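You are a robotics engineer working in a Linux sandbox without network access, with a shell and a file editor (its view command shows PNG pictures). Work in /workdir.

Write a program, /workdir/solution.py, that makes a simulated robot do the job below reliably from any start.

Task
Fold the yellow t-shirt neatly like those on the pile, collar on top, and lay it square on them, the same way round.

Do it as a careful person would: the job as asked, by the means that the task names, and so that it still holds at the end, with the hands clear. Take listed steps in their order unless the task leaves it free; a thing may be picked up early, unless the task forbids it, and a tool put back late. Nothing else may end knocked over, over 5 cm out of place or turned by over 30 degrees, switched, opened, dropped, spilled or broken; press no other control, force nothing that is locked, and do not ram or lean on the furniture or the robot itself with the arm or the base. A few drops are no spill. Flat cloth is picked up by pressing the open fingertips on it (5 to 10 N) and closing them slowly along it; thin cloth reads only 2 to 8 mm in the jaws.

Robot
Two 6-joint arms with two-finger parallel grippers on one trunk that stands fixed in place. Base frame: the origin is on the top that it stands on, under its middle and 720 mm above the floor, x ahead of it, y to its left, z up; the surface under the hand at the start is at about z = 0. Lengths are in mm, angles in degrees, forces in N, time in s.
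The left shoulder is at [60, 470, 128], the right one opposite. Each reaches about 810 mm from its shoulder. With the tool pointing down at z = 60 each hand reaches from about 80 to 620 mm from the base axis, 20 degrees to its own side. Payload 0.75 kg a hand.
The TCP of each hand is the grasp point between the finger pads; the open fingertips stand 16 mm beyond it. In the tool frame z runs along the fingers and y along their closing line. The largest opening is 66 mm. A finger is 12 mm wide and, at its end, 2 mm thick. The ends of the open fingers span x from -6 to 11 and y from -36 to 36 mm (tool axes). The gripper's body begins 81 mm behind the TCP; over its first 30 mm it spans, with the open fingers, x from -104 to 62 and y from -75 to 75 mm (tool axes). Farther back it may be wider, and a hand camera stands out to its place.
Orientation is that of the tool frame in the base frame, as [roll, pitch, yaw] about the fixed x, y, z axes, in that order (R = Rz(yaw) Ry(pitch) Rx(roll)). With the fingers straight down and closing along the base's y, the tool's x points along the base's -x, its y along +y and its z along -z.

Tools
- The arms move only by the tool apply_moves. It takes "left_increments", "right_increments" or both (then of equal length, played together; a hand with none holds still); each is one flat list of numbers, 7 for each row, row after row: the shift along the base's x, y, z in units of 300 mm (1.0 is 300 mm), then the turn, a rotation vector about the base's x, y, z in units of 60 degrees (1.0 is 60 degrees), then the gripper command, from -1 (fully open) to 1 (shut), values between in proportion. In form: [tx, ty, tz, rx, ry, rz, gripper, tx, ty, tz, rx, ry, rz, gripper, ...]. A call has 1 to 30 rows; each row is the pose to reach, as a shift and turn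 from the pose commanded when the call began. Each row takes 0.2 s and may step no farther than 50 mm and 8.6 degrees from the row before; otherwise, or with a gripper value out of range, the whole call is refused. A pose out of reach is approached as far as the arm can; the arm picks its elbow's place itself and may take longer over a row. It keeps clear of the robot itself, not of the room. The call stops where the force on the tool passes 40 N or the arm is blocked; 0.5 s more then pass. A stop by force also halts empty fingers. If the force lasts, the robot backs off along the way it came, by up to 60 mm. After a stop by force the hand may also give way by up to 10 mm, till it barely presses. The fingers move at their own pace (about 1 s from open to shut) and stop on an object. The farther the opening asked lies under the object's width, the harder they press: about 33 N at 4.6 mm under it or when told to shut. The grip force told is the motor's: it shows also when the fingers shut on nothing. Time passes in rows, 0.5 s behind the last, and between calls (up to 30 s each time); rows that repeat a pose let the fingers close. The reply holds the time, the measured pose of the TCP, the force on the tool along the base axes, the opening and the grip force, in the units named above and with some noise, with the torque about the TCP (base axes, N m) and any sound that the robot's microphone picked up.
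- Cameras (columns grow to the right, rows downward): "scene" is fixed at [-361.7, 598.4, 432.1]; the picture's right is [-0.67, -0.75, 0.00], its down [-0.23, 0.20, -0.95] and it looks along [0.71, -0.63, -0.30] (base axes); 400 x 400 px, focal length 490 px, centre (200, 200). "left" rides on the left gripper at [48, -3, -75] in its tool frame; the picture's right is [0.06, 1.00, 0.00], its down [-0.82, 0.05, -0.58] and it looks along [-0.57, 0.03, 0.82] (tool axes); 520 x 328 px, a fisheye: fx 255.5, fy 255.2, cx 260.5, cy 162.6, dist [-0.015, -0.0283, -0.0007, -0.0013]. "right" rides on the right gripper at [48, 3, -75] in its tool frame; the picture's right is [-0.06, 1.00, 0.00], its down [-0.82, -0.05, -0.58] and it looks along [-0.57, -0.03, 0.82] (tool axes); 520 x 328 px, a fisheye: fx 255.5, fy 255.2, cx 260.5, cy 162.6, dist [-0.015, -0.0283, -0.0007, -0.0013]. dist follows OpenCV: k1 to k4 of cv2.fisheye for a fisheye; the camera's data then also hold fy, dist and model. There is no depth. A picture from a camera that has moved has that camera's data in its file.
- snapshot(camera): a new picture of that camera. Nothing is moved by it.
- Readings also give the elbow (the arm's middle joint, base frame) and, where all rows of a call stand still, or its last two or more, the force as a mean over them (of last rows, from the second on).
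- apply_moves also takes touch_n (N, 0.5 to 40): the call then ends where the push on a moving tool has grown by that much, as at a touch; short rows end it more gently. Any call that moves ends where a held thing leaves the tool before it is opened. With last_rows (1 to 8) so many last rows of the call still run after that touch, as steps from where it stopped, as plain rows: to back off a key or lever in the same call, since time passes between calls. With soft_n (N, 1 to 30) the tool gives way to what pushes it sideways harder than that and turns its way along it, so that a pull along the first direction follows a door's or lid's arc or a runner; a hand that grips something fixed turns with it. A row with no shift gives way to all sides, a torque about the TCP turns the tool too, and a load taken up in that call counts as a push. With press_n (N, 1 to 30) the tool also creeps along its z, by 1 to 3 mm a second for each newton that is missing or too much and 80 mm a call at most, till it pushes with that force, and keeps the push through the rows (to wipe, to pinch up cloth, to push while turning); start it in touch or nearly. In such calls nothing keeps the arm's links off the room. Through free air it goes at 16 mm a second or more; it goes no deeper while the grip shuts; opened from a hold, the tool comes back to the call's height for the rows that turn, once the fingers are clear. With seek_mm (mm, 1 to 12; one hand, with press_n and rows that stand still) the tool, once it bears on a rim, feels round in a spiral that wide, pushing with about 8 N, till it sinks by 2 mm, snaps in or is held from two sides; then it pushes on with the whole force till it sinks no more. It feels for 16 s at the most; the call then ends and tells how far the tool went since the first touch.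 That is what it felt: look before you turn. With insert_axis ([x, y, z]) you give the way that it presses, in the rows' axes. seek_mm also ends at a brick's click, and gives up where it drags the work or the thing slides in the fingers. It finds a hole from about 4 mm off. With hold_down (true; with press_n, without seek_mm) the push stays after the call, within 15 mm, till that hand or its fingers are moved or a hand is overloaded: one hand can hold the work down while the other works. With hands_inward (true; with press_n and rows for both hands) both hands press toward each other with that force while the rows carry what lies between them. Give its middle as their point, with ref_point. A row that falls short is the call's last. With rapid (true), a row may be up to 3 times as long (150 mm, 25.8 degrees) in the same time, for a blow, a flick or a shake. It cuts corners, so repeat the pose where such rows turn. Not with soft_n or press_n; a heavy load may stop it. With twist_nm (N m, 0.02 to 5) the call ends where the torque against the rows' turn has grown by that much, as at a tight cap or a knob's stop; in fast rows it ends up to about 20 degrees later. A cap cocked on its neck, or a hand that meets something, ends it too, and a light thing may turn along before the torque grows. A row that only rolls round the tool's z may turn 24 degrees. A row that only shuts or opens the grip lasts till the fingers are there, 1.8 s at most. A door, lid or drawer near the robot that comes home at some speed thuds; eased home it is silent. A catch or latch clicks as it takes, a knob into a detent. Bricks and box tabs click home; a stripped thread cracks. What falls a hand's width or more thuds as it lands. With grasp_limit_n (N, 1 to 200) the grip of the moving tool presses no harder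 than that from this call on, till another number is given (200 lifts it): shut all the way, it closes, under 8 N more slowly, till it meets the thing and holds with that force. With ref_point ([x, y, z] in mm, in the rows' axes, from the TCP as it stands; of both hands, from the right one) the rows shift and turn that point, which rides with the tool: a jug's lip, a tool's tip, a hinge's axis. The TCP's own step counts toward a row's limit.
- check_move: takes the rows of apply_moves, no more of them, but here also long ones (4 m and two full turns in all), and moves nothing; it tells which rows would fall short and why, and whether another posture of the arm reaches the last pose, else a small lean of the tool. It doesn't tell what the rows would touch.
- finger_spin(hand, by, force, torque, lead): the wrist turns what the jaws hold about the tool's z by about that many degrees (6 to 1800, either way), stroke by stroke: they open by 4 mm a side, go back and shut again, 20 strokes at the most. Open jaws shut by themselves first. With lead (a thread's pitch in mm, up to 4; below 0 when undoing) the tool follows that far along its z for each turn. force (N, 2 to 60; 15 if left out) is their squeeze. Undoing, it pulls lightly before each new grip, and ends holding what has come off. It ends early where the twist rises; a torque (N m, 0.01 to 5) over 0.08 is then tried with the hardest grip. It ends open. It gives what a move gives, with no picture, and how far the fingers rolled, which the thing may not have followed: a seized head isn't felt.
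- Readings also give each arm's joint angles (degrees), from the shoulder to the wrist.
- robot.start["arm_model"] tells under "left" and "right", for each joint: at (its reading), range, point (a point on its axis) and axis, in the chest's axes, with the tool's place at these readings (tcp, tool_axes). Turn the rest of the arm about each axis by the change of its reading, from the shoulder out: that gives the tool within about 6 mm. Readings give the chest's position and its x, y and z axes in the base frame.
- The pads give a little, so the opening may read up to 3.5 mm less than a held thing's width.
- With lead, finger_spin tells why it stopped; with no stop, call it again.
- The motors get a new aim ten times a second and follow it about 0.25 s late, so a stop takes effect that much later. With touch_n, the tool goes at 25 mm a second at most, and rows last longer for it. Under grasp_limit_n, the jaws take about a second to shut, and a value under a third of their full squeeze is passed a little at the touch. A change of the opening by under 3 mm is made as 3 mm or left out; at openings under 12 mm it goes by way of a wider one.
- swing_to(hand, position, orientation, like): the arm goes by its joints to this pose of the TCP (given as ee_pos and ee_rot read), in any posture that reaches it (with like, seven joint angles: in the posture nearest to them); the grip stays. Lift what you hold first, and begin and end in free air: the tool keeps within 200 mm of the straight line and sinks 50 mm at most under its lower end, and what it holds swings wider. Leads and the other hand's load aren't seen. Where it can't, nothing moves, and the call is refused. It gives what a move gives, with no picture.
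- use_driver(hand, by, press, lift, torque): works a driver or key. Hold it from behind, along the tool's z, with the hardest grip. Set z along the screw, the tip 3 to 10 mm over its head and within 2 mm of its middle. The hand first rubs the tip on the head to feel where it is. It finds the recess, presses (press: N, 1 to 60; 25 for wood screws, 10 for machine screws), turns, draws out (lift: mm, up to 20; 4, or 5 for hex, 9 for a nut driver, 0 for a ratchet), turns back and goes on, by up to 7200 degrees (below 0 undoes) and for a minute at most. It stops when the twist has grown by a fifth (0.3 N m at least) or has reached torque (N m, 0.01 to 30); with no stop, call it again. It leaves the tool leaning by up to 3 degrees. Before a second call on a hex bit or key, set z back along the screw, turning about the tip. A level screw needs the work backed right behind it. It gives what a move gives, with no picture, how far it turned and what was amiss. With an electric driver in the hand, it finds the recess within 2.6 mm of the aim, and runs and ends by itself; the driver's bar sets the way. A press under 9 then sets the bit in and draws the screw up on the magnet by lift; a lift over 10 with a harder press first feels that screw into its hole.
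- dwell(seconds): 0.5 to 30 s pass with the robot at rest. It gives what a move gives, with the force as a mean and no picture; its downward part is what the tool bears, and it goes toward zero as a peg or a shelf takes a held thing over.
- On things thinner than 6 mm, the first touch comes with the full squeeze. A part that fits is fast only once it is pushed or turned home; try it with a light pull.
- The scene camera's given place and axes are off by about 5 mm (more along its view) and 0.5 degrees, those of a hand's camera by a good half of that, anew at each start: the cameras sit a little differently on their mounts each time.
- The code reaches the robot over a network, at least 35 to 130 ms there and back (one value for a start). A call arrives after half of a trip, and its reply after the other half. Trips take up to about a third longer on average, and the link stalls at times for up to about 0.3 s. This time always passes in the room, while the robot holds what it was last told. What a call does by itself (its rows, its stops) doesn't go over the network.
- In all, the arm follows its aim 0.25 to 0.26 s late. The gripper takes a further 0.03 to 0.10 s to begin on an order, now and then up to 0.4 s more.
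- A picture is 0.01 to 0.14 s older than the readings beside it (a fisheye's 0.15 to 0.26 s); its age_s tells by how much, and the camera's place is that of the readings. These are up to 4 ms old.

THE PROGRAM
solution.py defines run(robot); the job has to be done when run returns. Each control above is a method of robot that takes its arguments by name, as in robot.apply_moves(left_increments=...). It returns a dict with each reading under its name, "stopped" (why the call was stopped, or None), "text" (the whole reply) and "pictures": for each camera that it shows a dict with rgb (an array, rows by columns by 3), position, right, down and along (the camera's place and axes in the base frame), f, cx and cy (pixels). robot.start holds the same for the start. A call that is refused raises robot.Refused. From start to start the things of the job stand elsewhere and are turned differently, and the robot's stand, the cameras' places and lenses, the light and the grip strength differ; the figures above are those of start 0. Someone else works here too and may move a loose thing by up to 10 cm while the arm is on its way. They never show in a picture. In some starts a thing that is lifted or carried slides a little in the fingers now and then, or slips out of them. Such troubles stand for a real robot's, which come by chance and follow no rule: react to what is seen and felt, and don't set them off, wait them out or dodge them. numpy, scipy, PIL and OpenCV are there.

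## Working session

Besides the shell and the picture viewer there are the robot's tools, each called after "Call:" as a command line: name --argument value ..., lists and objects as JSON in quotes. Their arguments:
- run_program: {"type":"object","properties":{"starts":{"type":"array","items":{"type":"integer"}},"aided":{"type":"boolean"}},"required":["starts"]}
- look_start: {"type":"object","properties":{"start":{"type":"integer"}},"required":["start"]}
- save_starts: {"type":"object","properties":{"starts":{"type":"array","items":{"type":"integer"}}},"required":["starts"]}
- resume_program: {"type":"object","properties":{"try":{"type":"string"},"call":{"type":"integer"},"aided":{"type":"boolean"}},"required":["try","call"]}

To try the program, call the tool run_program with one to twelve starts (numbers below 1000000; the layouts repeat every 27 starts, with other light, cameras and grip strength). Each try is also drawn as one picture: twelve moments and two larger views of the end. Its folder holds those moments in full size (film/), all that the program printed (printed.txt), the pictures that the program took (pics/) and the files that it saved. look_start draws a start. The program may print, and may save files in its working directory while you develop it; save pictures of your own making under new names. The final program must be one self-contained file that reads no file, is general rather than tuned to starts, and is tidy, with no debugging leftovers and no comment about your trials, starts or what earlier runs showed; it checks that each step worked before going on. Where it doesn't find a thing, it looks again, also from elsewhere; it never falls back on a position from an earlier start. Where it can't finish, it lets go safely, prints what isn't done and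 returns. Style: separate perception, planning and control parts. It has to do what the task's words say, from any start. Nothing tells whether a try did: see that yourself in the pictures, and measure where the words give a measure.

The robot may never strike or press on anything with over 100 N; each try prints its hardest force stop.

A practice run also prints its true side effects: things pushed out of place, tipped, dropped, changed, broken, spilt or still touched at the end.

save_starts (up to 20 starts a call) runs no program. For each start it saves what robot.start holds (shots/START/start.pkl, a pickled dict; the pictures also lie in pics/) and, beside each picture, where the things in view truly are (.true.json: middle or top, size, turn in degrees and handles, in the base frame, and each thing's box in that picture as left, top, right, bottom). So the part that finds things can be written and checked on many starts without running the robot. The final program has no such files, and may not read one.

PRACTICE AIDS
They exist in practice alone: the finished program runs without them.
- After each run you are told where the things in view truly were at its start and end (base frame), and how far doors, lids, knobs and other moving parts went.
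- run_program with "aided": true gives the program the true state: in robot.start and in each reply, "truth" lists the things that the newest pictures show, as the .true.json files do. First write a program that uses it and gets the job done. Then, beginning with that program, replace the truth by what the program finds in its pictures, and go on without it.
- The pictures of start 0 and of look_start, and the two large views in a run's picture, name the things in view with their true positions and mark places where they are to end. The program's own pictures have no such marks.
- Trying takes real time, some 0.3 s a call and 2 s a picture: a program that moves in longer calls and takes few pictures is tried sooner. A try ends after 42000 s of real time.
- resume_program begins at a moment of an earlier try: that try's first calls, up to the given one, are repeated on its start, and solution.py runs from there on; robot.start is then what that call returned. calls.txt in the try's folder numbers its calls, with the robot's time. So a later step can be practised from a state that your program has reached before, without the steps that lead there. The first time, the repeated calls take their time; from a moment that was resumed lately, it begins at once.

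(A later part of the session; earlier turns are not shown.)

View /workdir/pics/a.png

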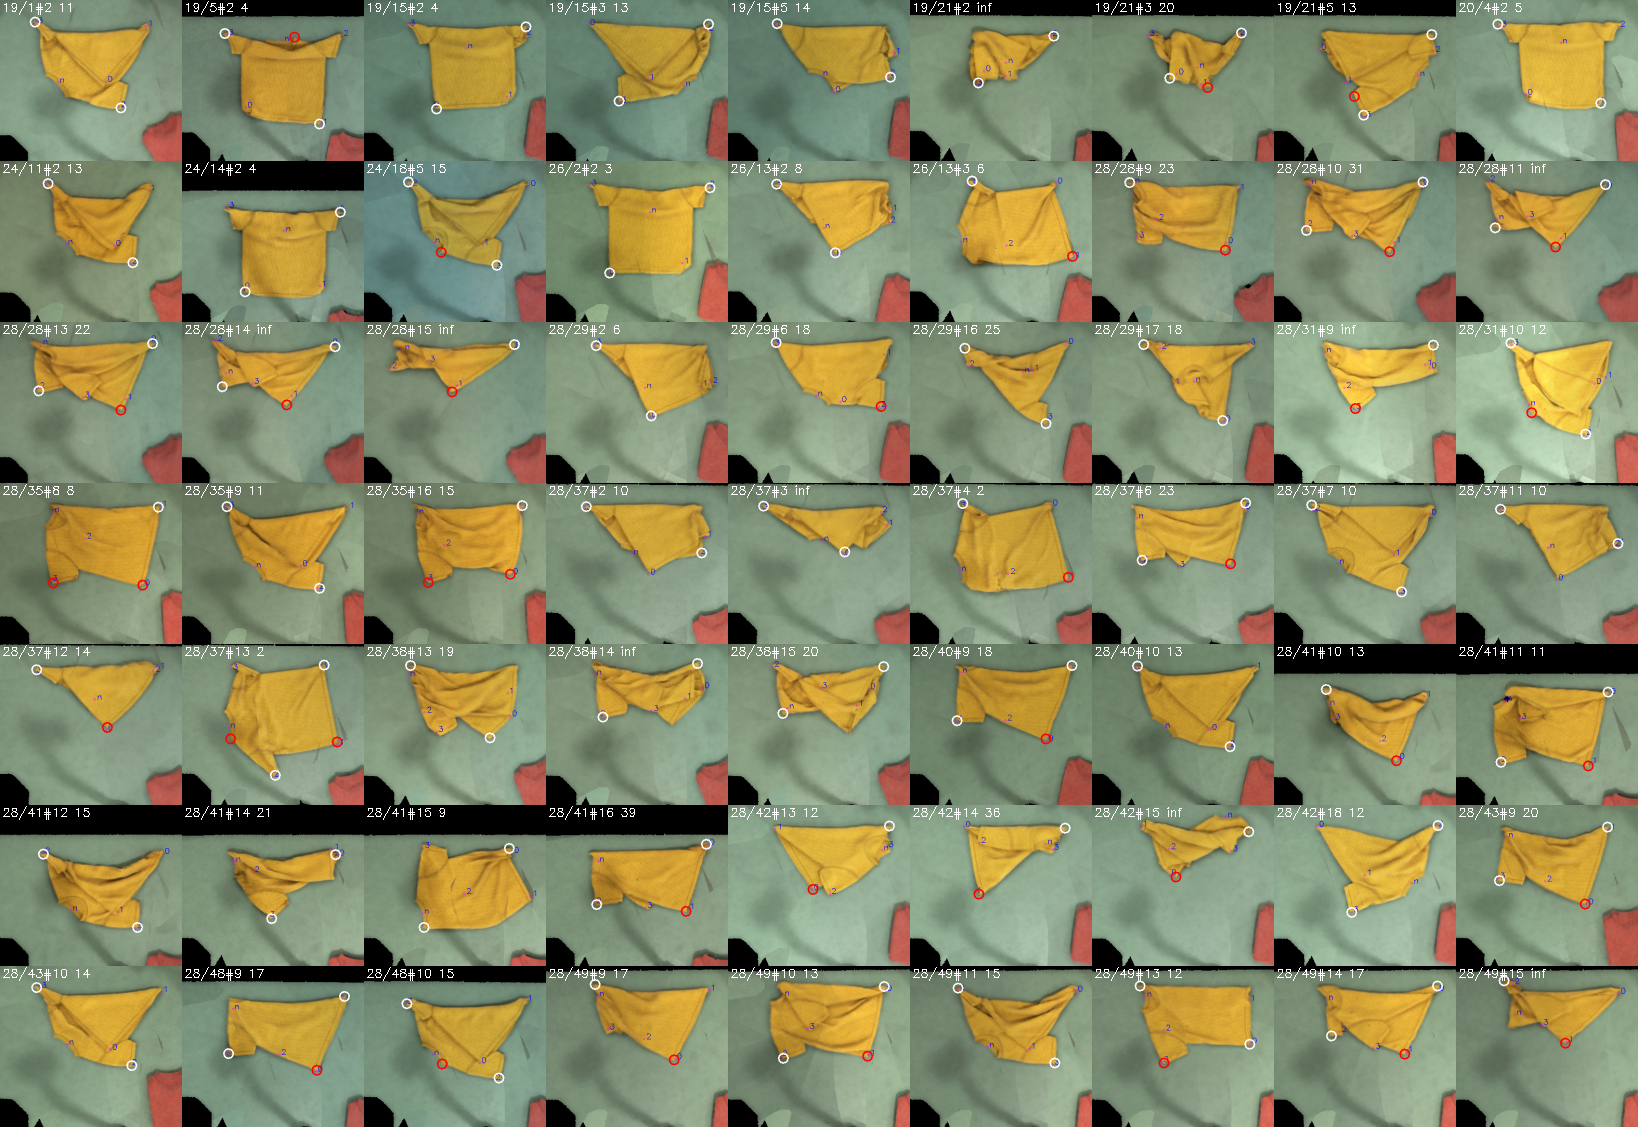

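```bash
cd /workdir; wc -l src/*.py; cat src/a_geometry.py src/b_perception.py
```

```text
  179 src/a_geometry.py
  416 src/b_perception.py
  161 src/c_shape.py
  420 src/d_planning.py
  206 src/e_control.py
  245 src/f_job.py
   66 src/z_a.py
   32 src/z_p.py
 1725 total
"""Fold the yellow t-shirt like those on the pile and lay it square on them.

The shirt is drawn out of its heap, spread face down, folded at both sides and
in half, and carried to the pile. After every step the hands let go and their
cameras look at the result. Lengths are in mm and angles in degrees.
"""
import contextlib
import functools
import itertools
from collections import namedtuple

import cv2
import numpy as np
from scipy import ndimage
from scipy.optimize import least_squares
from scipy.spatial.transform import Rotation


class Setback(Exception):
    """A step did not work."""


class Unreachable(Setback):
    """A step cannot be done from where things lie; nothing has moved."""


# ---------------------------------------------------------------------------
# Geometry and kinematics
# ---------------------------------------------------------------------------

HANDS = ("left", "right")
SIDE = {"left": 1, "right": -1}
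SHOULDER = {hand: np.array([60.0, 470.0 * SIDE[hand], 128.0]) for hand in HANDS}
UPPER_ARM = np.array([59.5, 0.0, 300.0])
FOREARM = 300.0
WRIST_TO_TIP = 215.7
TCP_TO_TIP = 16.0
FULL_OPENING = 66.0
JOINT_LOW = np.array([-170.0, -100.0, 28.0, -160.0, 12.0, -172.0])
JOINT_HIGH = np.array([170.0, 68.0, 172.0, 160.0, 123.0, 172.0])
UP = np.array([0.0, 0.0, 1.0])

Links = namedtuple("Links", "elbow wrist tip tool roll_axis pitch_axis")


def unit(angle):
    angle = np.radians(angle)
    return np.stack([np.cos(angle), np.sin(angle)], -1)


def heading(vector):
    vector = np.asarray(vector)
    return np.degrees(np.arctan2(vector[..., 1], vector[..., 0]))


def length(vector):
    return np.linalg.norm(vector, axis=-1)


def wrap(angle):
    return (angle + 180.0) % 360.0 - 180.0


def at_height(xy, z):
    xy = np.asarray(xy, float)
    return np.concatenate([xy, np.broadcast_to(z, xy.shape[:-1])[..., None]], -1)


def rotation(vector):
    vector = np.asarray(vector, float)
    matrices = Rotation.from_rotvec(vector.reshape(-1, 3), degrees=True).as_matrix()
    return matrices.reshape(vector.shape + (3,))


def rotation_between(start, end):
    turn = end @ np.swapaxes(start, -1, -2)
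    vectors = Rotation.from_matrix(turn.reshape(-1, 3, 3)).as_rotvec(degrees=True)
    return vectors.reshape(turn.shape[:-1])


def rot_y(angle):
    return rotation(np.multiply.outer(angle, [0.0, 1.0, 0.0]))


def rot_z(angle):
    return rotation(np.multiply.outer(angle, UP))


def tool_axes(yaw, lean):
    """Fingers down and closing across `yaw`, then tipped along the 2-vector `lean`."""
    return rotation(np.cross(at_height(lean, 0.0), UP)) @ rot_z(yaw) @ rot_y(180.0)


def outward(hand, points):
    """Heading from the hand's shoulder to the points."""
    return heading(np.asarray(points)[..., :2] - SHOULDER[hand][:2])


def resample(corners, spacing):
    """Evenly spaced points along a closed polygon."""
    ring = np.vstack([corners, corners[:1]])
    way = np.r_[0.0, np.cumsum(length(np.diff(ring, axis=0)))]
    steps = np.arange(0.0, way[-1], spacing)
    return np.stack([np.interp(steps, way, column) for column in ring.T], -1)


def forward(hand, joints):
    q = np.moveaxis(np.asarray(joints, float), -1, 0)
    upper = rot_z(q[0]) @ rot_y(q[1])
    fore = upper @ rot_y(q[2])
    rolled = fore @ rot_z(q[3])
    tool = rolled @ rot_y(q[4]) @ rot_z(q[5])
    elbow = SHOULDER[hand] + upper @ UPPER_ARM
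    wrist = elbow + FOREARM * fore[..., 2]
    tip = wrist + WRIST_TO_TIP * tool[..., 2]
    return Links(elbow, wrist, tip, tool, fore[..., 2], rolled[..., 1])


def inverse(hand, tip, tool):
    """Elbow-up joint angles for a fingertip pose; out of reach, the arm comes out straight."""
    wrist = tip - WRIST_TO_TIP * tool[..., 2] - SHOULDER[hand]
    upper = length(UPPER_ARM)
    cosine = (length(wrist) ** 2 - upper ** 2 - FOREARM ** 2) / (2 * upper * FOREARM)
    bend = np.arccos(np.clip(cosine, -1.0, 1.0))
    crank = np.arctan2(UPPER_ARM[0], UPPER_ARM[2])
    shoulder = np.degrees(np.arctan2(length(wrist[..., :2]), wrist[..., 2]) - crank
                          - np.arctan2(FOREARM * np.sin(bend), upper + FOREARM * np.cos(bend)))
    waist, elbow = heading(wrist), np.degrees(bend + crank)
    rest = np.swapaxes(rot_z(waist) @ rot_y(shoulder + elbow), -1, -2) @ tool
    pitch = np.degrees(np.arccos(np.clip(rest[..., 2, 2], -1.0, 1.0)))
    spin = np.degrees(np.arctan2(rest[..., 2, 1], -rest[..., 2, 0]))
    return np.stack([waist, shoulder, elbow, heading(rest[..., 2]), pitch, spin], -1)


def joint_margin(joints):
    return np.minimum(joints - JOINT_LOW, JOINT_HIGH - joints).min(-1)


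def leading(hand, joints):
    """Aims that run ahead of a joint path by as much as shoulder and elbow give way, most when they lift."""
    lifting = [np.zeros(2)]
    for step in np.diff(joints[:, 1:3], axis=0):
        lifting.append(np.clip(lifting[-1] - step / 1.6, 0.0, 1.0))
    shoulder, elbow = np.transpose(lifting)
    reach = length((forward(hand, joints).wrist - SHOULDER[hand])[:, :2])
    aims = joints.copy()
    aims[:, 1] -= reach / 500.0 * (0.4 + 1.45 * shoulder)
    aims[:, 2] -= 0.3 + 0.9 * elbow
    return aims


class Arm:
    """Relates an arm's joint readings to where its fingertips and camera truly are."""

    # Joint offsets, shift of the base, turn and shift of the camera on its mount.
    SPREAD = np.array([1, 1, 1, 3, 3, 3, 3, 3, 3, 0.3, 0.3, 0.3, 3, 3, 3], float)
    WRIST_DROOP = 0.5

    def __init__(self, hand):
        self.hand = hand
        self.errors = np.zeros(len(self.SPREAD))

    def droop(self, joints):
        links = forward(self.hand, joints)
        torque = np.cross(UP, links.tool[..., 2]) * self.WRIST_DROOP
        droop = np.zeros(np.shape(joints))
        droop[..., 3] = (torque * links.roll_axis).sum(-1)
        droop[..., 4] = (torque * links.pitch_axis).sum(-1)
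        return droop

    def links(self, joints, errors=None):
        errors = self.errors if errors is None else errors
        links = forward(self.hand, joints + errors[..., :6] + self.droop(joints))
        return links._replace(tip=links.tip + errors[..., 6:9])

    def joints(self, tip, tool):
        joints = inverse(self.hand, tip - self.errors[6:9], tool)
        return joints - self.errors[:6] - self.droop(joints)


# ---------------------------------------------------------------------------
# Perception: pictures, calibration and the top view
# ---------------------------------------------------------------------------

CELL = 2.5
FINGERFUL = 480.0
PINCH_OPENING, SWEEP = 46.0, 20.0
LEAST_SIDE_ROOM = 600.0
GRID_ORIGIN = np.array([-220.0, -640.0])
GRID = GRID_ORIGIN + CELL * np.moveaxis(np.indices((420, 512)), 0, -1)


def to_cells(xy):
    return (np.asarray(xy) - GRID_ORIGIN) / CELL


def lookup(image, cells):
    cells = np.asarray(cells, float)
    values = ndimage.map_coordinates(image, cells.reshape(-1, 2).T, order=1, mode="nearest")
    return values.reshape(cells.shape[:-1])


def signed_distance(mask):
    """Distance in cells from the mask's border, negative inside."""
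    return np.where(mask, 0.5 - ndimage.distance_transform_edt(mask),
                    ndimage.distance_transform_edt(~mask) - 0.5)


def largest_patch(mask):
    labels, count = ndimage.label(ndimage.binary_opening(mask))
    if not count:
        return np.zeros_like(mask)
    return ndimage.binary_fill_holes(labels == np.bincount(labels.ravel())[1:].argmax() + 1)


def border(mask):
    contours, _ = cv2.findContours(mask.astype(np.uint8), cv2.RETR_EXTERNAL, cv2.CHAIN_APPROX_NONE)
    return GRID_ORIGIN + CELL * max(contours, key=len)[:, 0, ::-1]


def blur(image, sigma):
    return cv2.GaussianBlur(image.astype(np.float32), (0, 0), sigma)


def detail(image, valid, fine, coarse):
    """Band-pass filter that ignores what lies outside `valid`."""
    def smooth(sigma):
        return blur(image * valid, sigma) / (blur(valid, sigma) + 1e-4)
    return (smooth(fine) - smooth(coarse)) * valid


class View:
    """A picture of a hand's camera, sorted by colour, with the camera's pose."""

    # Turn and shift of the camera that the arm's model does not explain.
    SPREAD = np.array([0.3, 0.3, 0.3, 2.5, 2.5, 2.5])

    def __init__(self, arm, picture, joints):
        self.arm, self.picture, self.joints = arm, picture, joints
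        read = forward(arm.hand, joints)
        self.mount_place = (np.asarray(picture["position"]) - read.tip) @ read.tool
        self.mount_axes = np.array([picture[k] for k in ("right", "down", "along")]) @ read.tool
        self.play = np.zeros(len(self.SPREAD))
        self.sort_colours(np.asarray(picture["rgb"]))

    def sort_colours(self, rgb):
        logs = np.log(blur(rgb, 0.7) + 6.0)
        chroma = logs[..., [0, 2]] - logs[..., [1]]
        dark = logs.max(-1) < np.log(70.0)
        fingers = dark & (logs.max(-1) > np.log(30.0))
        if fingers.any():
            chroma -= np.median(chroma[fingers], 0)
        red, blue = chroma[..., 0], chroma[..., 1]
        grey = ndimage.binary_opening((length(chroma) < 0.11) | (dark & (blue > -0.4)), iterations=2)
        self.open = ~ndimage.binary_dilation(grey, iterations=3)
        self.yellow = (blue < -0.45) & (red > -0.05) & (red < -blue)
        self.table = ndimage.binary_erosion((red < -0.09) & (blue > -0.35) & ~dark, iterations=2)
        self.coloured = (red > 0.27) & ~self.yellow & (blue > -0.45)
        self.brightness = np.log(rgb[..., :2].mean(-1) + 6.0)

    def pose(self, change=None):
        """The camera's place and axes, for any changes to the arm's errors and the play."""
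        values = np.r_[self.arm.errors, self.play] + (0.0 if change is None else change)
        links = self.arm.links(self.joints, values[..., :15])
        offset = links.tool @ (self.mount_place + values[..., 12:15])[..., None]
        turn = rotation(values[..., 15:18]) @ links.tool @ rotation(values[..., 9:12])
        return links.tip + offset[..., 0] + values[..., 18:], self.mount_axes @ np.swapaxes(turn, -1, -2)

    def doubt(self):
        """How far the play may be from nothing; wider for a view that has proved to be far off."""
        return self.SPREAD * max(1.0, (length(self.play / self.SPREAD) / 2.5) ** 2)

    def rays(self, points):
        place, axes = self.pose()
        return (points - place) @ axes.T

    def ground(self, rays):
        """Where rays meet the table, and how that depends on the pose's parameters."""
        step = 0.01
        place, axes = self.pose(np.vstack([np.zeros(21), step * np.eye(21)]))
        way = rays @ axes
        spots = place[:, None, :2] - way[..., :2] * place[:, None, 2:] / way[..., 2:]
        return spots[0], np.moveaxis(spots[1:] - spots[0], 0, -1) / step

    def sample(self, points, *images):
        """The images' values where a grid of points shows; zero outside the picture."""
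        lens, rays = self.picture, self.rays(points)
        radius = length(rays[..., :2]) + 1e-9
        angle = np.arctan2(radius, rays[..., 2])
        bent = angle * np.polyval(np.r_[np.asarray(lens["dist"])[::-1], 1.0], angle ** 2)
        scale = np.where(angle < 1.1, bent, 100.0) / radius
        columns = (lens["cx"] + lens["f"] * scale * rays[..., 0]).astype(np.float32)
        rows = (lens["cy"] + lens["fy"] * scale * rays[..., 1]).astype(np.float32)
        return [cv2.remap(image.astype(np.float32), columns, rows, cv2.INTER_LINEAR) for image in images]

    def weight(self, points):
        """How well the points are seen: most from near by and from straight above."""
        way = self.pose()[0] - points
        return (way[..., 2] / length(way)) ** 4 * (400.0 / length(way)) ** 2

    def texture(self):
        """The table's mottling seen from above, and where it is seen."""
        image, table = self.sample(at_height(GRID, 0.0), blur(self.brightness, 0.7), self.table)
        valid = (table > 0.99).astype(np.float32)
        grain = detail(image, valid, 1.0, 5.0)
        if valid.any():
            grain /= 1.5 * np.median(np.abs(grain[valid > 0])) + 1e-9
        energy = blur(np.minimum(grain ** 2, 100.0), 3.5)
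        return (grain / np.sqrt(1.0 + energy ** 2 / 4)).astype(np.float32), valid


def match_textures(first, second, search, half=18, spacing=26):
    """Table points of the first texture, and where the second one shows them."""
    size = 2 * half + 1
    usable = (cv2.blur(first[1], (size, size)) > 0.9) & (cv2.blur(second[1], (size, size)) > 0.6)
    padded = np.pad(second[0], search + half)
    pairs = []
    for row, column in np.argwhere(usable[half:-half:spacing, half:-half:spacing]) * spacing + half:
        patch = first[0][row - half:row + half + 1, column - half:column + half + 1]
        window = padded[row:row + size + 2 * search, column:column + size + 2 * search]
        scores = cv2.matchTemplate(window, patch, cv2.TM_CCOEFF_NORMED)
        _, best, _, (j, i) = cv2.minMaxLoc(scores)
        if best > 0.5 and 0 < min(i, j) and max(i, j) < 2 * search:
            before, after = scores[[i - 1, i], [j, j - 1]], scores[[i + 1, i], [j, j + 1]]
            peak = [i, j] + 0.5 * (before - after) / (before + after - 2 * best - 1e-6)
            pairs.append([[row, column], peak + [row - search, column - search]])
    pairs = np.array(pairs, np.float32).reshape(-1, 2, 2)
    if len(pairs) < 5:
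        return None
    _, agree = cv2.estimateAffine2D(pairs[:, 0].copy(), pairs[:, 1].copy(), ransacReprojThreshold=2.5)
    if agree is None or agree.sum() < 5:
        return None
    return at_height(GRID_ORIGIN + CELL * pairs[agree[:, 0] > 0].transpose(1, 0, 2), 0.0)


def robust_rows(misfit, slope, scale):
    """Weighted rows of a least-squares problem in which points that fit badly count little."""
    weight = 0.5 / np.sqrt(1.0 + (length(misfit) / scale) ** 2)
    return (misfit * weight[:, None]).ravel(), (slope * weight[:, None, None]).reshape(misfit.size, -1)


def calibrate(arms, views):
    """Find the arms' errors from how the table's mottling lines up between the views."""
    owners = [(arms[hand], "errors") for hand in HANDS] + [(view, "play") for view in views]
    ends = np.cumsum([len(owner.SPREAD) for owner, _ in owners])
    slots = np.split(np.arange(ends[-1]), ends[:-1])
    columns = [np.r_[slots[HANDS.index(view.arm.hand)], slot] for view, slot in zip(views, slots[2:])]
    for search in (36, 12, 4):
        textures = [view.texture() for view in views]
        ties = []
        for i, j in itertools.combinations(range(len(views)), 2):
            points = match_textures(textures[i], textures[j], search)
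            if points is not None:
                ties.append((i, views[i].rays(points[0]), j, views[j].rays(points[1])))
        for scale in (30.0, 8.0, 2.0):
            values = np.concatenate([getattr(*owner) for owner in owners])
            doubt = np.concatenate([Arm.SPREAD] * 2 + [view.doubt() for view in views])
            normal, gradient = np.diag(doubt ** -2.0), values / doubt ** 2
            for i, rays_i, j, rays_j in ties:
                (spots_i, slope_i), (spots_j, slope_j) = views[i].ground(rays_i), views[j].ground(rays_j)
                slope = np.zeros(spots_i.shape + values.shape)
                slope[..., columns[i]] += slope_i
                slope[..., columns[j]] -= slope_j
                misfit, slope = robust_rows(spots_i - spots_j, slope, scale)
                normal += slope.T @ slope
                gradient += slope.T @ misfit
            values -= np.linalg.solve(normal, gradient)
            for owner, slot in zip(owners, slots):
                setattr(*owner, values[slot])
    if len(ties) < len(views):
        raise Setback("the cameras' views of the table do not line up")


def table_texture(views):
    """The table's mottling from all views, as a reference for later ones."""
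    grains, valids = zip(*(view.texture() for view in views))
    weights = np.array([valid * view.weight(at_height(GRID, 0.0)) for valid, view in zip(valids, views)])
    grain = (weights * grains).sum(0) / (weights.sum(0) + 1e-6)
    return grain.astype(np.float32), (weights.sum(0) > 0.02).astype(np.float32)


def register(view, reference):
    """Refine a view's pose against the table's mottling."""
    points = match_textures(view.texture(), reference, 12, spacing=13)
    if points is None:
        return
    rays = view.rays(points[0])
    for scale in (8.0, 2.0, 2.0):
        spots, slope = view.ground(rays)
        misfit, slope = robust_rows(spots - points[1, :, :2], slope[..., 15:], scale)
        view.play = view.play - np.linalg.solve(slope.T @ slope + np.diag(view.doubt() ** -2.0),
                                                slope.T @ misfit + view.play / view.doubt() ** 2)


def vote(views, colour, points):
    """The share of the views that show a colour at a grid of points, and their total weight."""
    votes, total = 0.0, 0.0
    for view in views:
        shown, visible = view.sample(points, getattr(view, colour), view.open)
        weight = view.weight(points) * (visible > 0.99)
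        votes, total = votes + weight * shown, total + weight
    return votes / (total + 1e-9), total


class Outline:
    """The yellow shirt seen from above, taken to lie at a given height."""

    def __init__(self, views, height):
        self.views, self.height = views, height
        share, weight = vote(views, "yellow", at_height(GRID, height))
        seen = weight > 0.04
        nearest_seen = ndimage.distance_transform_edt(~seen, return_distances=False, return_indices=True)
        self.mask = largest_patch(blur((share > 0.65)[tuple(nearest_seen)], 1.0) > 0.5)
        if (self.mask & seen).sum() * CELL ** 2 < 5000:
            raise Setback("the yellow shirt is not in view")
        self.field = CELL * signed_distance(self.mask)
        self.points = resample(border(self.mask), 4.0)
        self.centre = GRID[self.mask].mean(0)
        self.area = self.mask.sum() * CELL ** 2
        self.poorly_seen = (lookup(weight, to_cells(self.points)) < 0.4).mean()

    def distance(self, xy):
        return lookup(self.field, to_cells(xy))

    def corners(self, reach=45.0):
        """The outline's corners, sharpest first, as (point, inward heading, opening angle)."""
        steps = int(reach / 4.0)
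        before = np.roll(self.points, steps, 0) - self.points
        after = np.roll(self.points, -steps, 0) - self.points
        angle = np.abs(wrap(heading(before) - heading(after)))
        inward = heading(before / length(before)[:, None] + after / length(after)[:, None])
        angle[self.distance(self.points + 8.0 * unit(inward)) > 0] = 180.0
        sharpest = angle <= ndimage.minimum_filter1d(angle, steps + 1, mode="wrap")
        found = sorted(np.flatnonzero(sharpest & (angle < 140)), key=lambda i: angle[i])
        return [Corner(self.points[i], inward[i], angle[i]) for i in found]

    def long_box(self, near_heading):
        """The rectangle round the outline that runs along its long axis."""
        axis = heading(np.linalg.eigh(np.cov(GRID[self.mask].T))[1][:, 1])
        return Box.along(self.points, near_heading + wrap(2 * (axis - near_heading)) / 2)

    def spot(self, point, inward):
        return pinch_spot(lambda xy: self.distance(xy) < 0, point, inward)

    def grip(self, corner):
        """A pinch that closes across the tip of a corner."""
        return Grip(self.spot(corner.point, corner.inward), corner.inward, corner.inward + 90.0)

    def edge_grip(self, corner, closing, over):
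        """A pinch near a corner that sweeps the cloth's edge along `closing` against the inner finger."""
        return Grip(self.spot(corner.point, corner.inward), corner.inward, closing, SWEEP, over)

    def shoulder_grip(self, strip, side):
        """A pinch at the right (side 1) or left (-1) shoulder of a shirt whose sides are folded in."""
        corner, closing = self.outermost(strip.heading - 45.0 * side), strip.heading + 180.0 - 15.0 * side
        return Grip(self.spot(corner.point, corner.inward) + 2.0 * unit(closing), corner.inward, closing,
                    SWEEP + 2.0, strip.heading + 180.0, 3.0, PINCH_OPENING + 4.0)

    def side_grip(self, packet, side, opening):
        """A pinch through all layers at the right (side 1) or left (-1) edge of a folded shirt, below its collar."""
        level = np.abs(packet.local(self.points)[:, 1] - packet.length / 2 + 70.0) < 5.0
        edge = self.outermost(packet.heading - 90.0 * side, level)
        return Grip(edge.point + (opening / 2 - 10.0) * unit(edge.inward), edge.inward,
                    packet.heading + 180.0 - 80.0 * side, opening / 2 - 11.0, packet.heading + 180.0, 9.0, opening)

    def outermost(self, toward, among=slice(None)):
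        """The corner that stands out farthest along a heading, among some of the outline's points."""
        points = self.points[among]
        if not len(points):
            raise Unreachable("the shirt has no edge where it is to be pinched")
        return Corner(points[np.argmax(points @ unit(toward))], toward + 180.0)

    def shift_in(self, view, fingers, grip):
        """How far from its place in this outline a view from just above shows the spot to pinch."""
        def is_cloth(xy):
            return view.sample(at_height(xy, self.height), view.yellow & ~fingers)[0] > 0.5

        shift = pinch_spot(is_cloth, grip.point, grip.inward) - self.spot(grip.point, grip.inward)
        if length(shift) > 25.0:
            raise Setback("the shirt is no longer where it was seen")
        return shift


Corner = namedtuple("Corner", "point inward angle", defaults=(90.0,))

# A pinch at `point`: the fingers close along `closing` while the hand moves that way by `sweep`.
# `over` is the heading along which the cloth is then turned over, if it is.
# The inner finger presses on cloth of some `thickness`; the outer one reaches down beside it.
Grip = namedtuple("Grip", "point inward closing sweep over thickness opening",
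                  defaults=(0.0, 0.0, 0.0, PINCH_OPENING))


def pinch_spot(is_cloth, point, inward, radius=60.0, step=1.25):
    """The middle of the fingerful of cloth near `point` that stands out farthest against `inward`."""
    steps = np.arange(-radius, radius + step, step)
    patch = np.stack(np.meshgrid(steps, steps, indexing="ij"), -1)
    cloth = patch[ndimage.binary_opening(is_cloth(point + patch), iterations=2)]
    count = int(FINGERFUL / step ** 2)
    if len(cloth) < 2 * count:
        raise Setback("the shirt is not where it was expected")
    depth = cloth @ unit(inward) + (cloth @ unit(inward + 90.0)) ** 2 / 150.0
    return point + cloth[np.argsort(depth)[:count]].mean(0)


class Box(namedtuple("Box", "centre heading width length")):
    """A rectangle on the table; its length runs along `heading`."""

    @classmethod
    def around(cls, points, near_heading):
        angle = cv2.minAreaRect(points.astype(np.float32))[2]
        return cls.along(points, near_heading + (angle - near_heading + 45.0) % 90.0 - 45.0)

    @classmethod
    def along(cls, points, angle):
        axes = unit(np.array([angle - 90.0, angle]))
        low, high = (points @ axes.T).min(0), (points @ axes.T).max(0)
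        return cls((low + high) / 2 @ axes, angle, *(high - low))

    def place(self, local):
        return self.centre + np.asarray(local) @ unit(np.array([self.heading - 90.0, self.heading]))

    def collar_end(self):
        return self.place([0.0, self.length / 2])

    def corners(self):
        return self.place(np.array([[1, 1], [-1, 1], [-1, -1], [1, -1]]) * [self.width / 2, self.length / 2])

    def local(self, xy):
        return (xy - self.centre) @ unit(np.array([self.heading - 90.0, self.heading])).T

    def distance(self, xy):
        beyond = np.abs(self.local(xy)) - [self.width / 2, self.length / 2]
        return length(np.maximum(beyond, 0.0)) + np.minimum(beyond.max(-1), 0.0)


def neckline_strength(views, colour, top, toward, height):
    """How clearly the dark seam of a front neckline shows in the middle below the collar's top at `top`."""
    patch = at_height(Box(top, toward, 0.0, 0.0).place(np.moveaxis(np.mgrid[-90:91:2.0, -120:21:2.0], 0, -1)), height)
    grain, total = 0.0, 1e-12
    for view in views:
        image, valid = view.sample(patch, view.brightness, getattr(view, colour) & view.open)
        valid = ndimage.binary_erosion(valid > 0.99, iterations=2)
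        weight = valid * view.weight(patch) ** 5
        grain, total = grain + weight * detail(image, valid, 1.0, 4.0), total + weight
    middle, depth, half_width, rise, slant = (grid.reshape(-1, 1) for grid in np.meshgrid(
        np.arange(-18.0, 19.0, 2.0), np.arange(48.0, 83.0, 2.0), [35.0, 44.0], [15.0, 22.0, 29.0], [-5.0, 0.0, 5.0]))
    along = np.linspace(-1.0, 1.0, 41)
    seams = np.stack([middle + half_width * along, rise * np.abs(along) ** 2.3 + slant * along - depth], -1)
    return np.percentile(-lookup(grain / total, (seams + [90.0, 120.0]) / 2.0), 35, axis=1).max()


def pile_border(views, top):
    share, weight = vote(views, "coloured", at_height(GRID, top - 10.0))
    patch = largest_patch((share > 0.6) & (weight > 0.05))
    if patch.sum() * CELL ** 2 < 15000:
        raise Setback("the pile is not in view")
    return resample(border(patch), 4.0)


def find_pile(views):
    """The top shirt of the pile as a Box headed to its collar, and the pile's height."""
    share, weight = vote(views, "coloured", at_height(GRID, 30.0))
    patch = largest_patch((share > 0.5) & (weight > 0.05))
    if patch.sum() * CELL ** 2 < 15000:
        raise Setback("the pile is not in view")
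    around = ndimage.find_objects(ndimage.binary_dilation(patch, iterations=20).astype(int))[0]

    def disagreement(height):
        share, weight = vote(views, "coloured", at_height(GRID[around], height))
        return (share * (1 - share) * (weight > 0.05)).sum()

    top = min(np.arange(10.0, 100.0, 3.0), key=disagreement) + 10.0
    points = pile_border(views, top)
    boxes = [Box.around(points, angle) for angle in (0.0, 90.0, 180.0, -90.0)]
    return max(boxes, key=lambda box: neckline_strength(views, "coloured", box.collar_end(), box.heading, top)), top


def follow_pile(views, pile, top):
    """The pile where the views show it; None unless they show all of it."""
    try:
        seen = Box.around(pile_border(views, top), pile.heading)
    except Setback:
        return None
    if max(abs(seen.width - pile.width), abs(seen.length - pile.length)) > 10.0:
        return None
    return pile._replace(centre=seen.centre, heading=seen.heading)


def find_walls(views):
    """The table's far and side edges, as outward normals and their distances from the origin."""
    count = sum(view.sample(at_height(GRID, 0.0), view.table)[0] > 0.9 for view in views)
    hull = cv2.convexHull(border(largest_patch(count >= 2)).astype(np.float32))[:, 0]
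    normals = unit(np.arange(-90.0, 91.0, 2.0))
    return normals, np.maximum((hull @ normals.T).max(0), LEAST_SIDE_ROOM * np.abs(normals[:, 1]))
```

```bash
cd /workdir; cat src/c_shape.py
```

```text
# ---------------------------------------------------------------------------
# Perception: the shirt's shape
# ---------------------------------------------------------------------------

# The pattern of a flat t-shirt about its middle: across to the right, and along to the collar.
HEM = np.array([157.0, -212.0])
ARMPIT = np.array([157.0, 40.0])
CUFF = np.array([197.0, 22.0])
SLEEVE = np.array([240.0, 106.0])
SHOULDER_SEAM = np.array([150.0, 166.0])
COLLAR = np.array([50.0, 209.0])
NECK = np.array([20.0, 200.0])
HEM_INWARD, SLEEVE_INWARD = 135.0, 195.0
PATTERN_CELL, PATTERN_SPAN = 2.0, 600.0


class Pattern:
    """A flat piece of cloth, given by the corners of its right half."""

    def __init__(self, *half):
        corners = np.vstack([half, np.array(half[::-1]) * [-1, 1]])
        size = int(2 * PATTERN_SPAN / PATTERN_CELL)
        cells = ((corners[:, ::-1] + PATTERN_SPAN) / PATTERN_CELL).round().astype(np.int32)
        self.field = PATTERN_CELL * signed_distance(cv2.fillPoly(np.zeros((size, size), np.uint8), [cells], 1) > 0)
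        self.points = resample(corners, 14.0)

    def distance(self, points):
        return lookup(self.field, (points + PATTERN_SPAN) / PATTERN_CELL)


SHIRT = Pattern(HEM, ARMPIT, CUFF, SLEEVE, SHOULDER_SEAM, COLLAR, NECK)
BODY = Pattern(HEM, SHOULDER_SEAM, COLLAR, NECK)


def beyond_fold(points, angle, offset):
    """How far points lie beyond a fold line, and the line's normal."""
    normal = unit(angle)
    return (points * normal).sum(-1, keepdims=True) - np.asarray(offset)[..., None], normal


def folded(points, folds):
    for angle, offset in folds:
        beyond, normal = beyond_fold(points, angle, offset)
        points = points - 2 * np.maximum(beyond, 0.0) * normal
    return points


class Shape:
    """The shirt lying on the table, folded along lines given as (normal's angle, offset).

    The sleeves may be tucked in.
    """

    def __init__(self, centre, toward, folds=()):
        self.frame = Box(np.asarray(centre, float), toward, 0.0, 0.0)
        self.folds = [tuple(fold) for fold in folds]

    def place(self, points):
        return self.frame.place(folded(np.asarray(points, float), self.folds))

    def folded_along(self, fold):
        return Shape(self.frame.centre, self.frame.heading, self.folds + [fold])

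    def corner(self, point, inward, side):
        """A corner of the pattern's right half, or for side -1 its mirror image, on the table."""
        tip, inside = self.place(np.array([point, point + 5.0 * unit(inward)]) * [side, 1])
        return Corner(tip, heading(inside - tip))

    def distance(self, xy, pattern):
        """The signed distance of table points from the folded pattern."""
        points = self.frame.local(xy)[None]
        cut = np.full(points.shape[:-1], -np.inf)
        for angle, offset in reversed(self.folds):
            beyond, normal = beyond_fold(points, angle, offset)
            cut = np.concatenate([np.maximum(cut, beyond[..., 0])] * 2)
            points = np.concatenate([points, points - 2 * beyond * normal])
        return np.maximum(cut, pattern.distance(points)).min(0)

    def errors(self, outline):
        """How far the outline is from this shape, and this shape's edges are outside the outline."""
        points = outline.points[::3]
        return np.r_[np.maximum(self.distance(points, SHIRT), 0.0) + np.minimum(self.distance(points, BODY), 0.0),
                     np.maximum(outline.distance(self.place(BODY.points)), 0.0)]

    def misfit(self, outline):
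        return np.sqrt(np.mean(self.errors(outline) ** 2))

    def fitted(self, outline):
        def shape(values):
            return Shape(values[:2], values[2], values[3:].reshape(-1, 2))

        def errors(values):
            return np.r_[shape(values).errors(outline), values[3:] - start[3:]]

        start = np.r_[self.frame.centre, self.frame.heading, np.ravel(self.folds)]
        return shape(least_squares(errors, start, x_scale="jac", loss="soft_l1", f_scale=3.0, max_nfev=25).x)


def find_hem(outline):
    """How well the outline fits a hem that lies spread out with the sides next to it, and the shirt's shape."""
    edges = BODY.points[(BODY.points[:, 1] < -60.0) & (length(np.abs(BODY.points) - np.abs(HEM)) > 40.0)]

    def errors(pose):
        return outline.distance(Shape(pose[:2], pose[2]).place(edges))

    found = [(np.inf, None)]
    for corner, side in itertools.product(outline.corners(), (1, -1)):
        toward = corner.inward - 45.0 * side
        centre = Shape(corner.point, toward).place(-HEM * [side, 1])
        if outline.distance(Shape(centre, toward).place([0.0, -100.0])) < -60.0:
            pose = least_squares(errors, np.r_[centre, toward], loss="soft_l1", f_scale=3.0).x
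            shape = Shape(pose[:2], pose[2])
            stray = np.maximum(shape.distance(outline.points, SHIRT) - 25.0, 0.0)
            found.append((np.sqrt(np.mean(errors(pose) ** 2) + np.mean(stray ** 2)), shape))
    return min(found, key=lambda entry: entry[0])


# The pile's rounded edges stand out by this much beyond its outline.
PILE_RIM = 4.0
FRONT_SEAM = 0.03


class Packet:
    """The folded shirt with its collar about `toward` a heading, measured against the top shirt of the pile."""

    def __init__(self, outline, toward, pile):
        self.outline = outline
        self.model = pile._replace(width=pile.width + 2 * PILE_RIM, length=pile.length + 2 * PILE_RIM)
        self.box = Box.around(outline.points, toward)
        self.seam = neckline_strength(outline.views, "yellow", self.box.collar_end(), self.box.heading,
                                      outline.height + 6.0)

    def gaps(self):
        """How far the cloth stays inside its rectangle, along both sides and along the folded edge."""
        x, y = self.box.width / 2, self.box.length / 2
        edges = np.linspace([[-x, 15.0 - y], [x, 15.0 - y], [15.0 - x, -y]],
                            [[-x, y - 60.0], [x, y - 60.0], [x - 15.0, -y]], 20)
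        return self.outline.distance(self.box.place(edges))

    def fold_flaw(self, leeway=1.0):
        """What is not neat about the fold, or None."""
        box, gaps = self.box, self.gaps()
        if max(abs(box.width - self.model.width), abs(box.length - self.model.length)) > 20.0 * leeway:
            return f"the folded shirt measures {box.width:.0f} by {box.length:.0f} mm"
        if 1.0 - self.outline.area / (box.width * box.length) > 0.125 * leeway or gaps.max() > 22.0 * leeway:
            return "the folded shirt is not square"
        if np.median(gaps, 0).max() > 12.0 * leeway:
            return "something sticks out of the folded shirt"
        if self.seam < FRONT_SEAM / leeway:
            return "the collar does not show in the middle on top"
        return None

    def place_flaw(self):
        """What is wrong with how it lies on the pile, or None."""
        if np.abs(self.model.local(self.box.corners()) - self.model.local(self.model.corners())).max() > 21.0:
            return "the shirt does not lie square on the pile"
        share, weight = vote(self.outline.views, "coloured", at_height(GRID, self.outline.height - 20.0))
        if (self.box.distance(GRID[(share > 0.8) & (weight > 0.05)]) > 25.0).sum() * CELL ** 2 > 500:
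            return "the pile stands out under the shirt"
        return None
```

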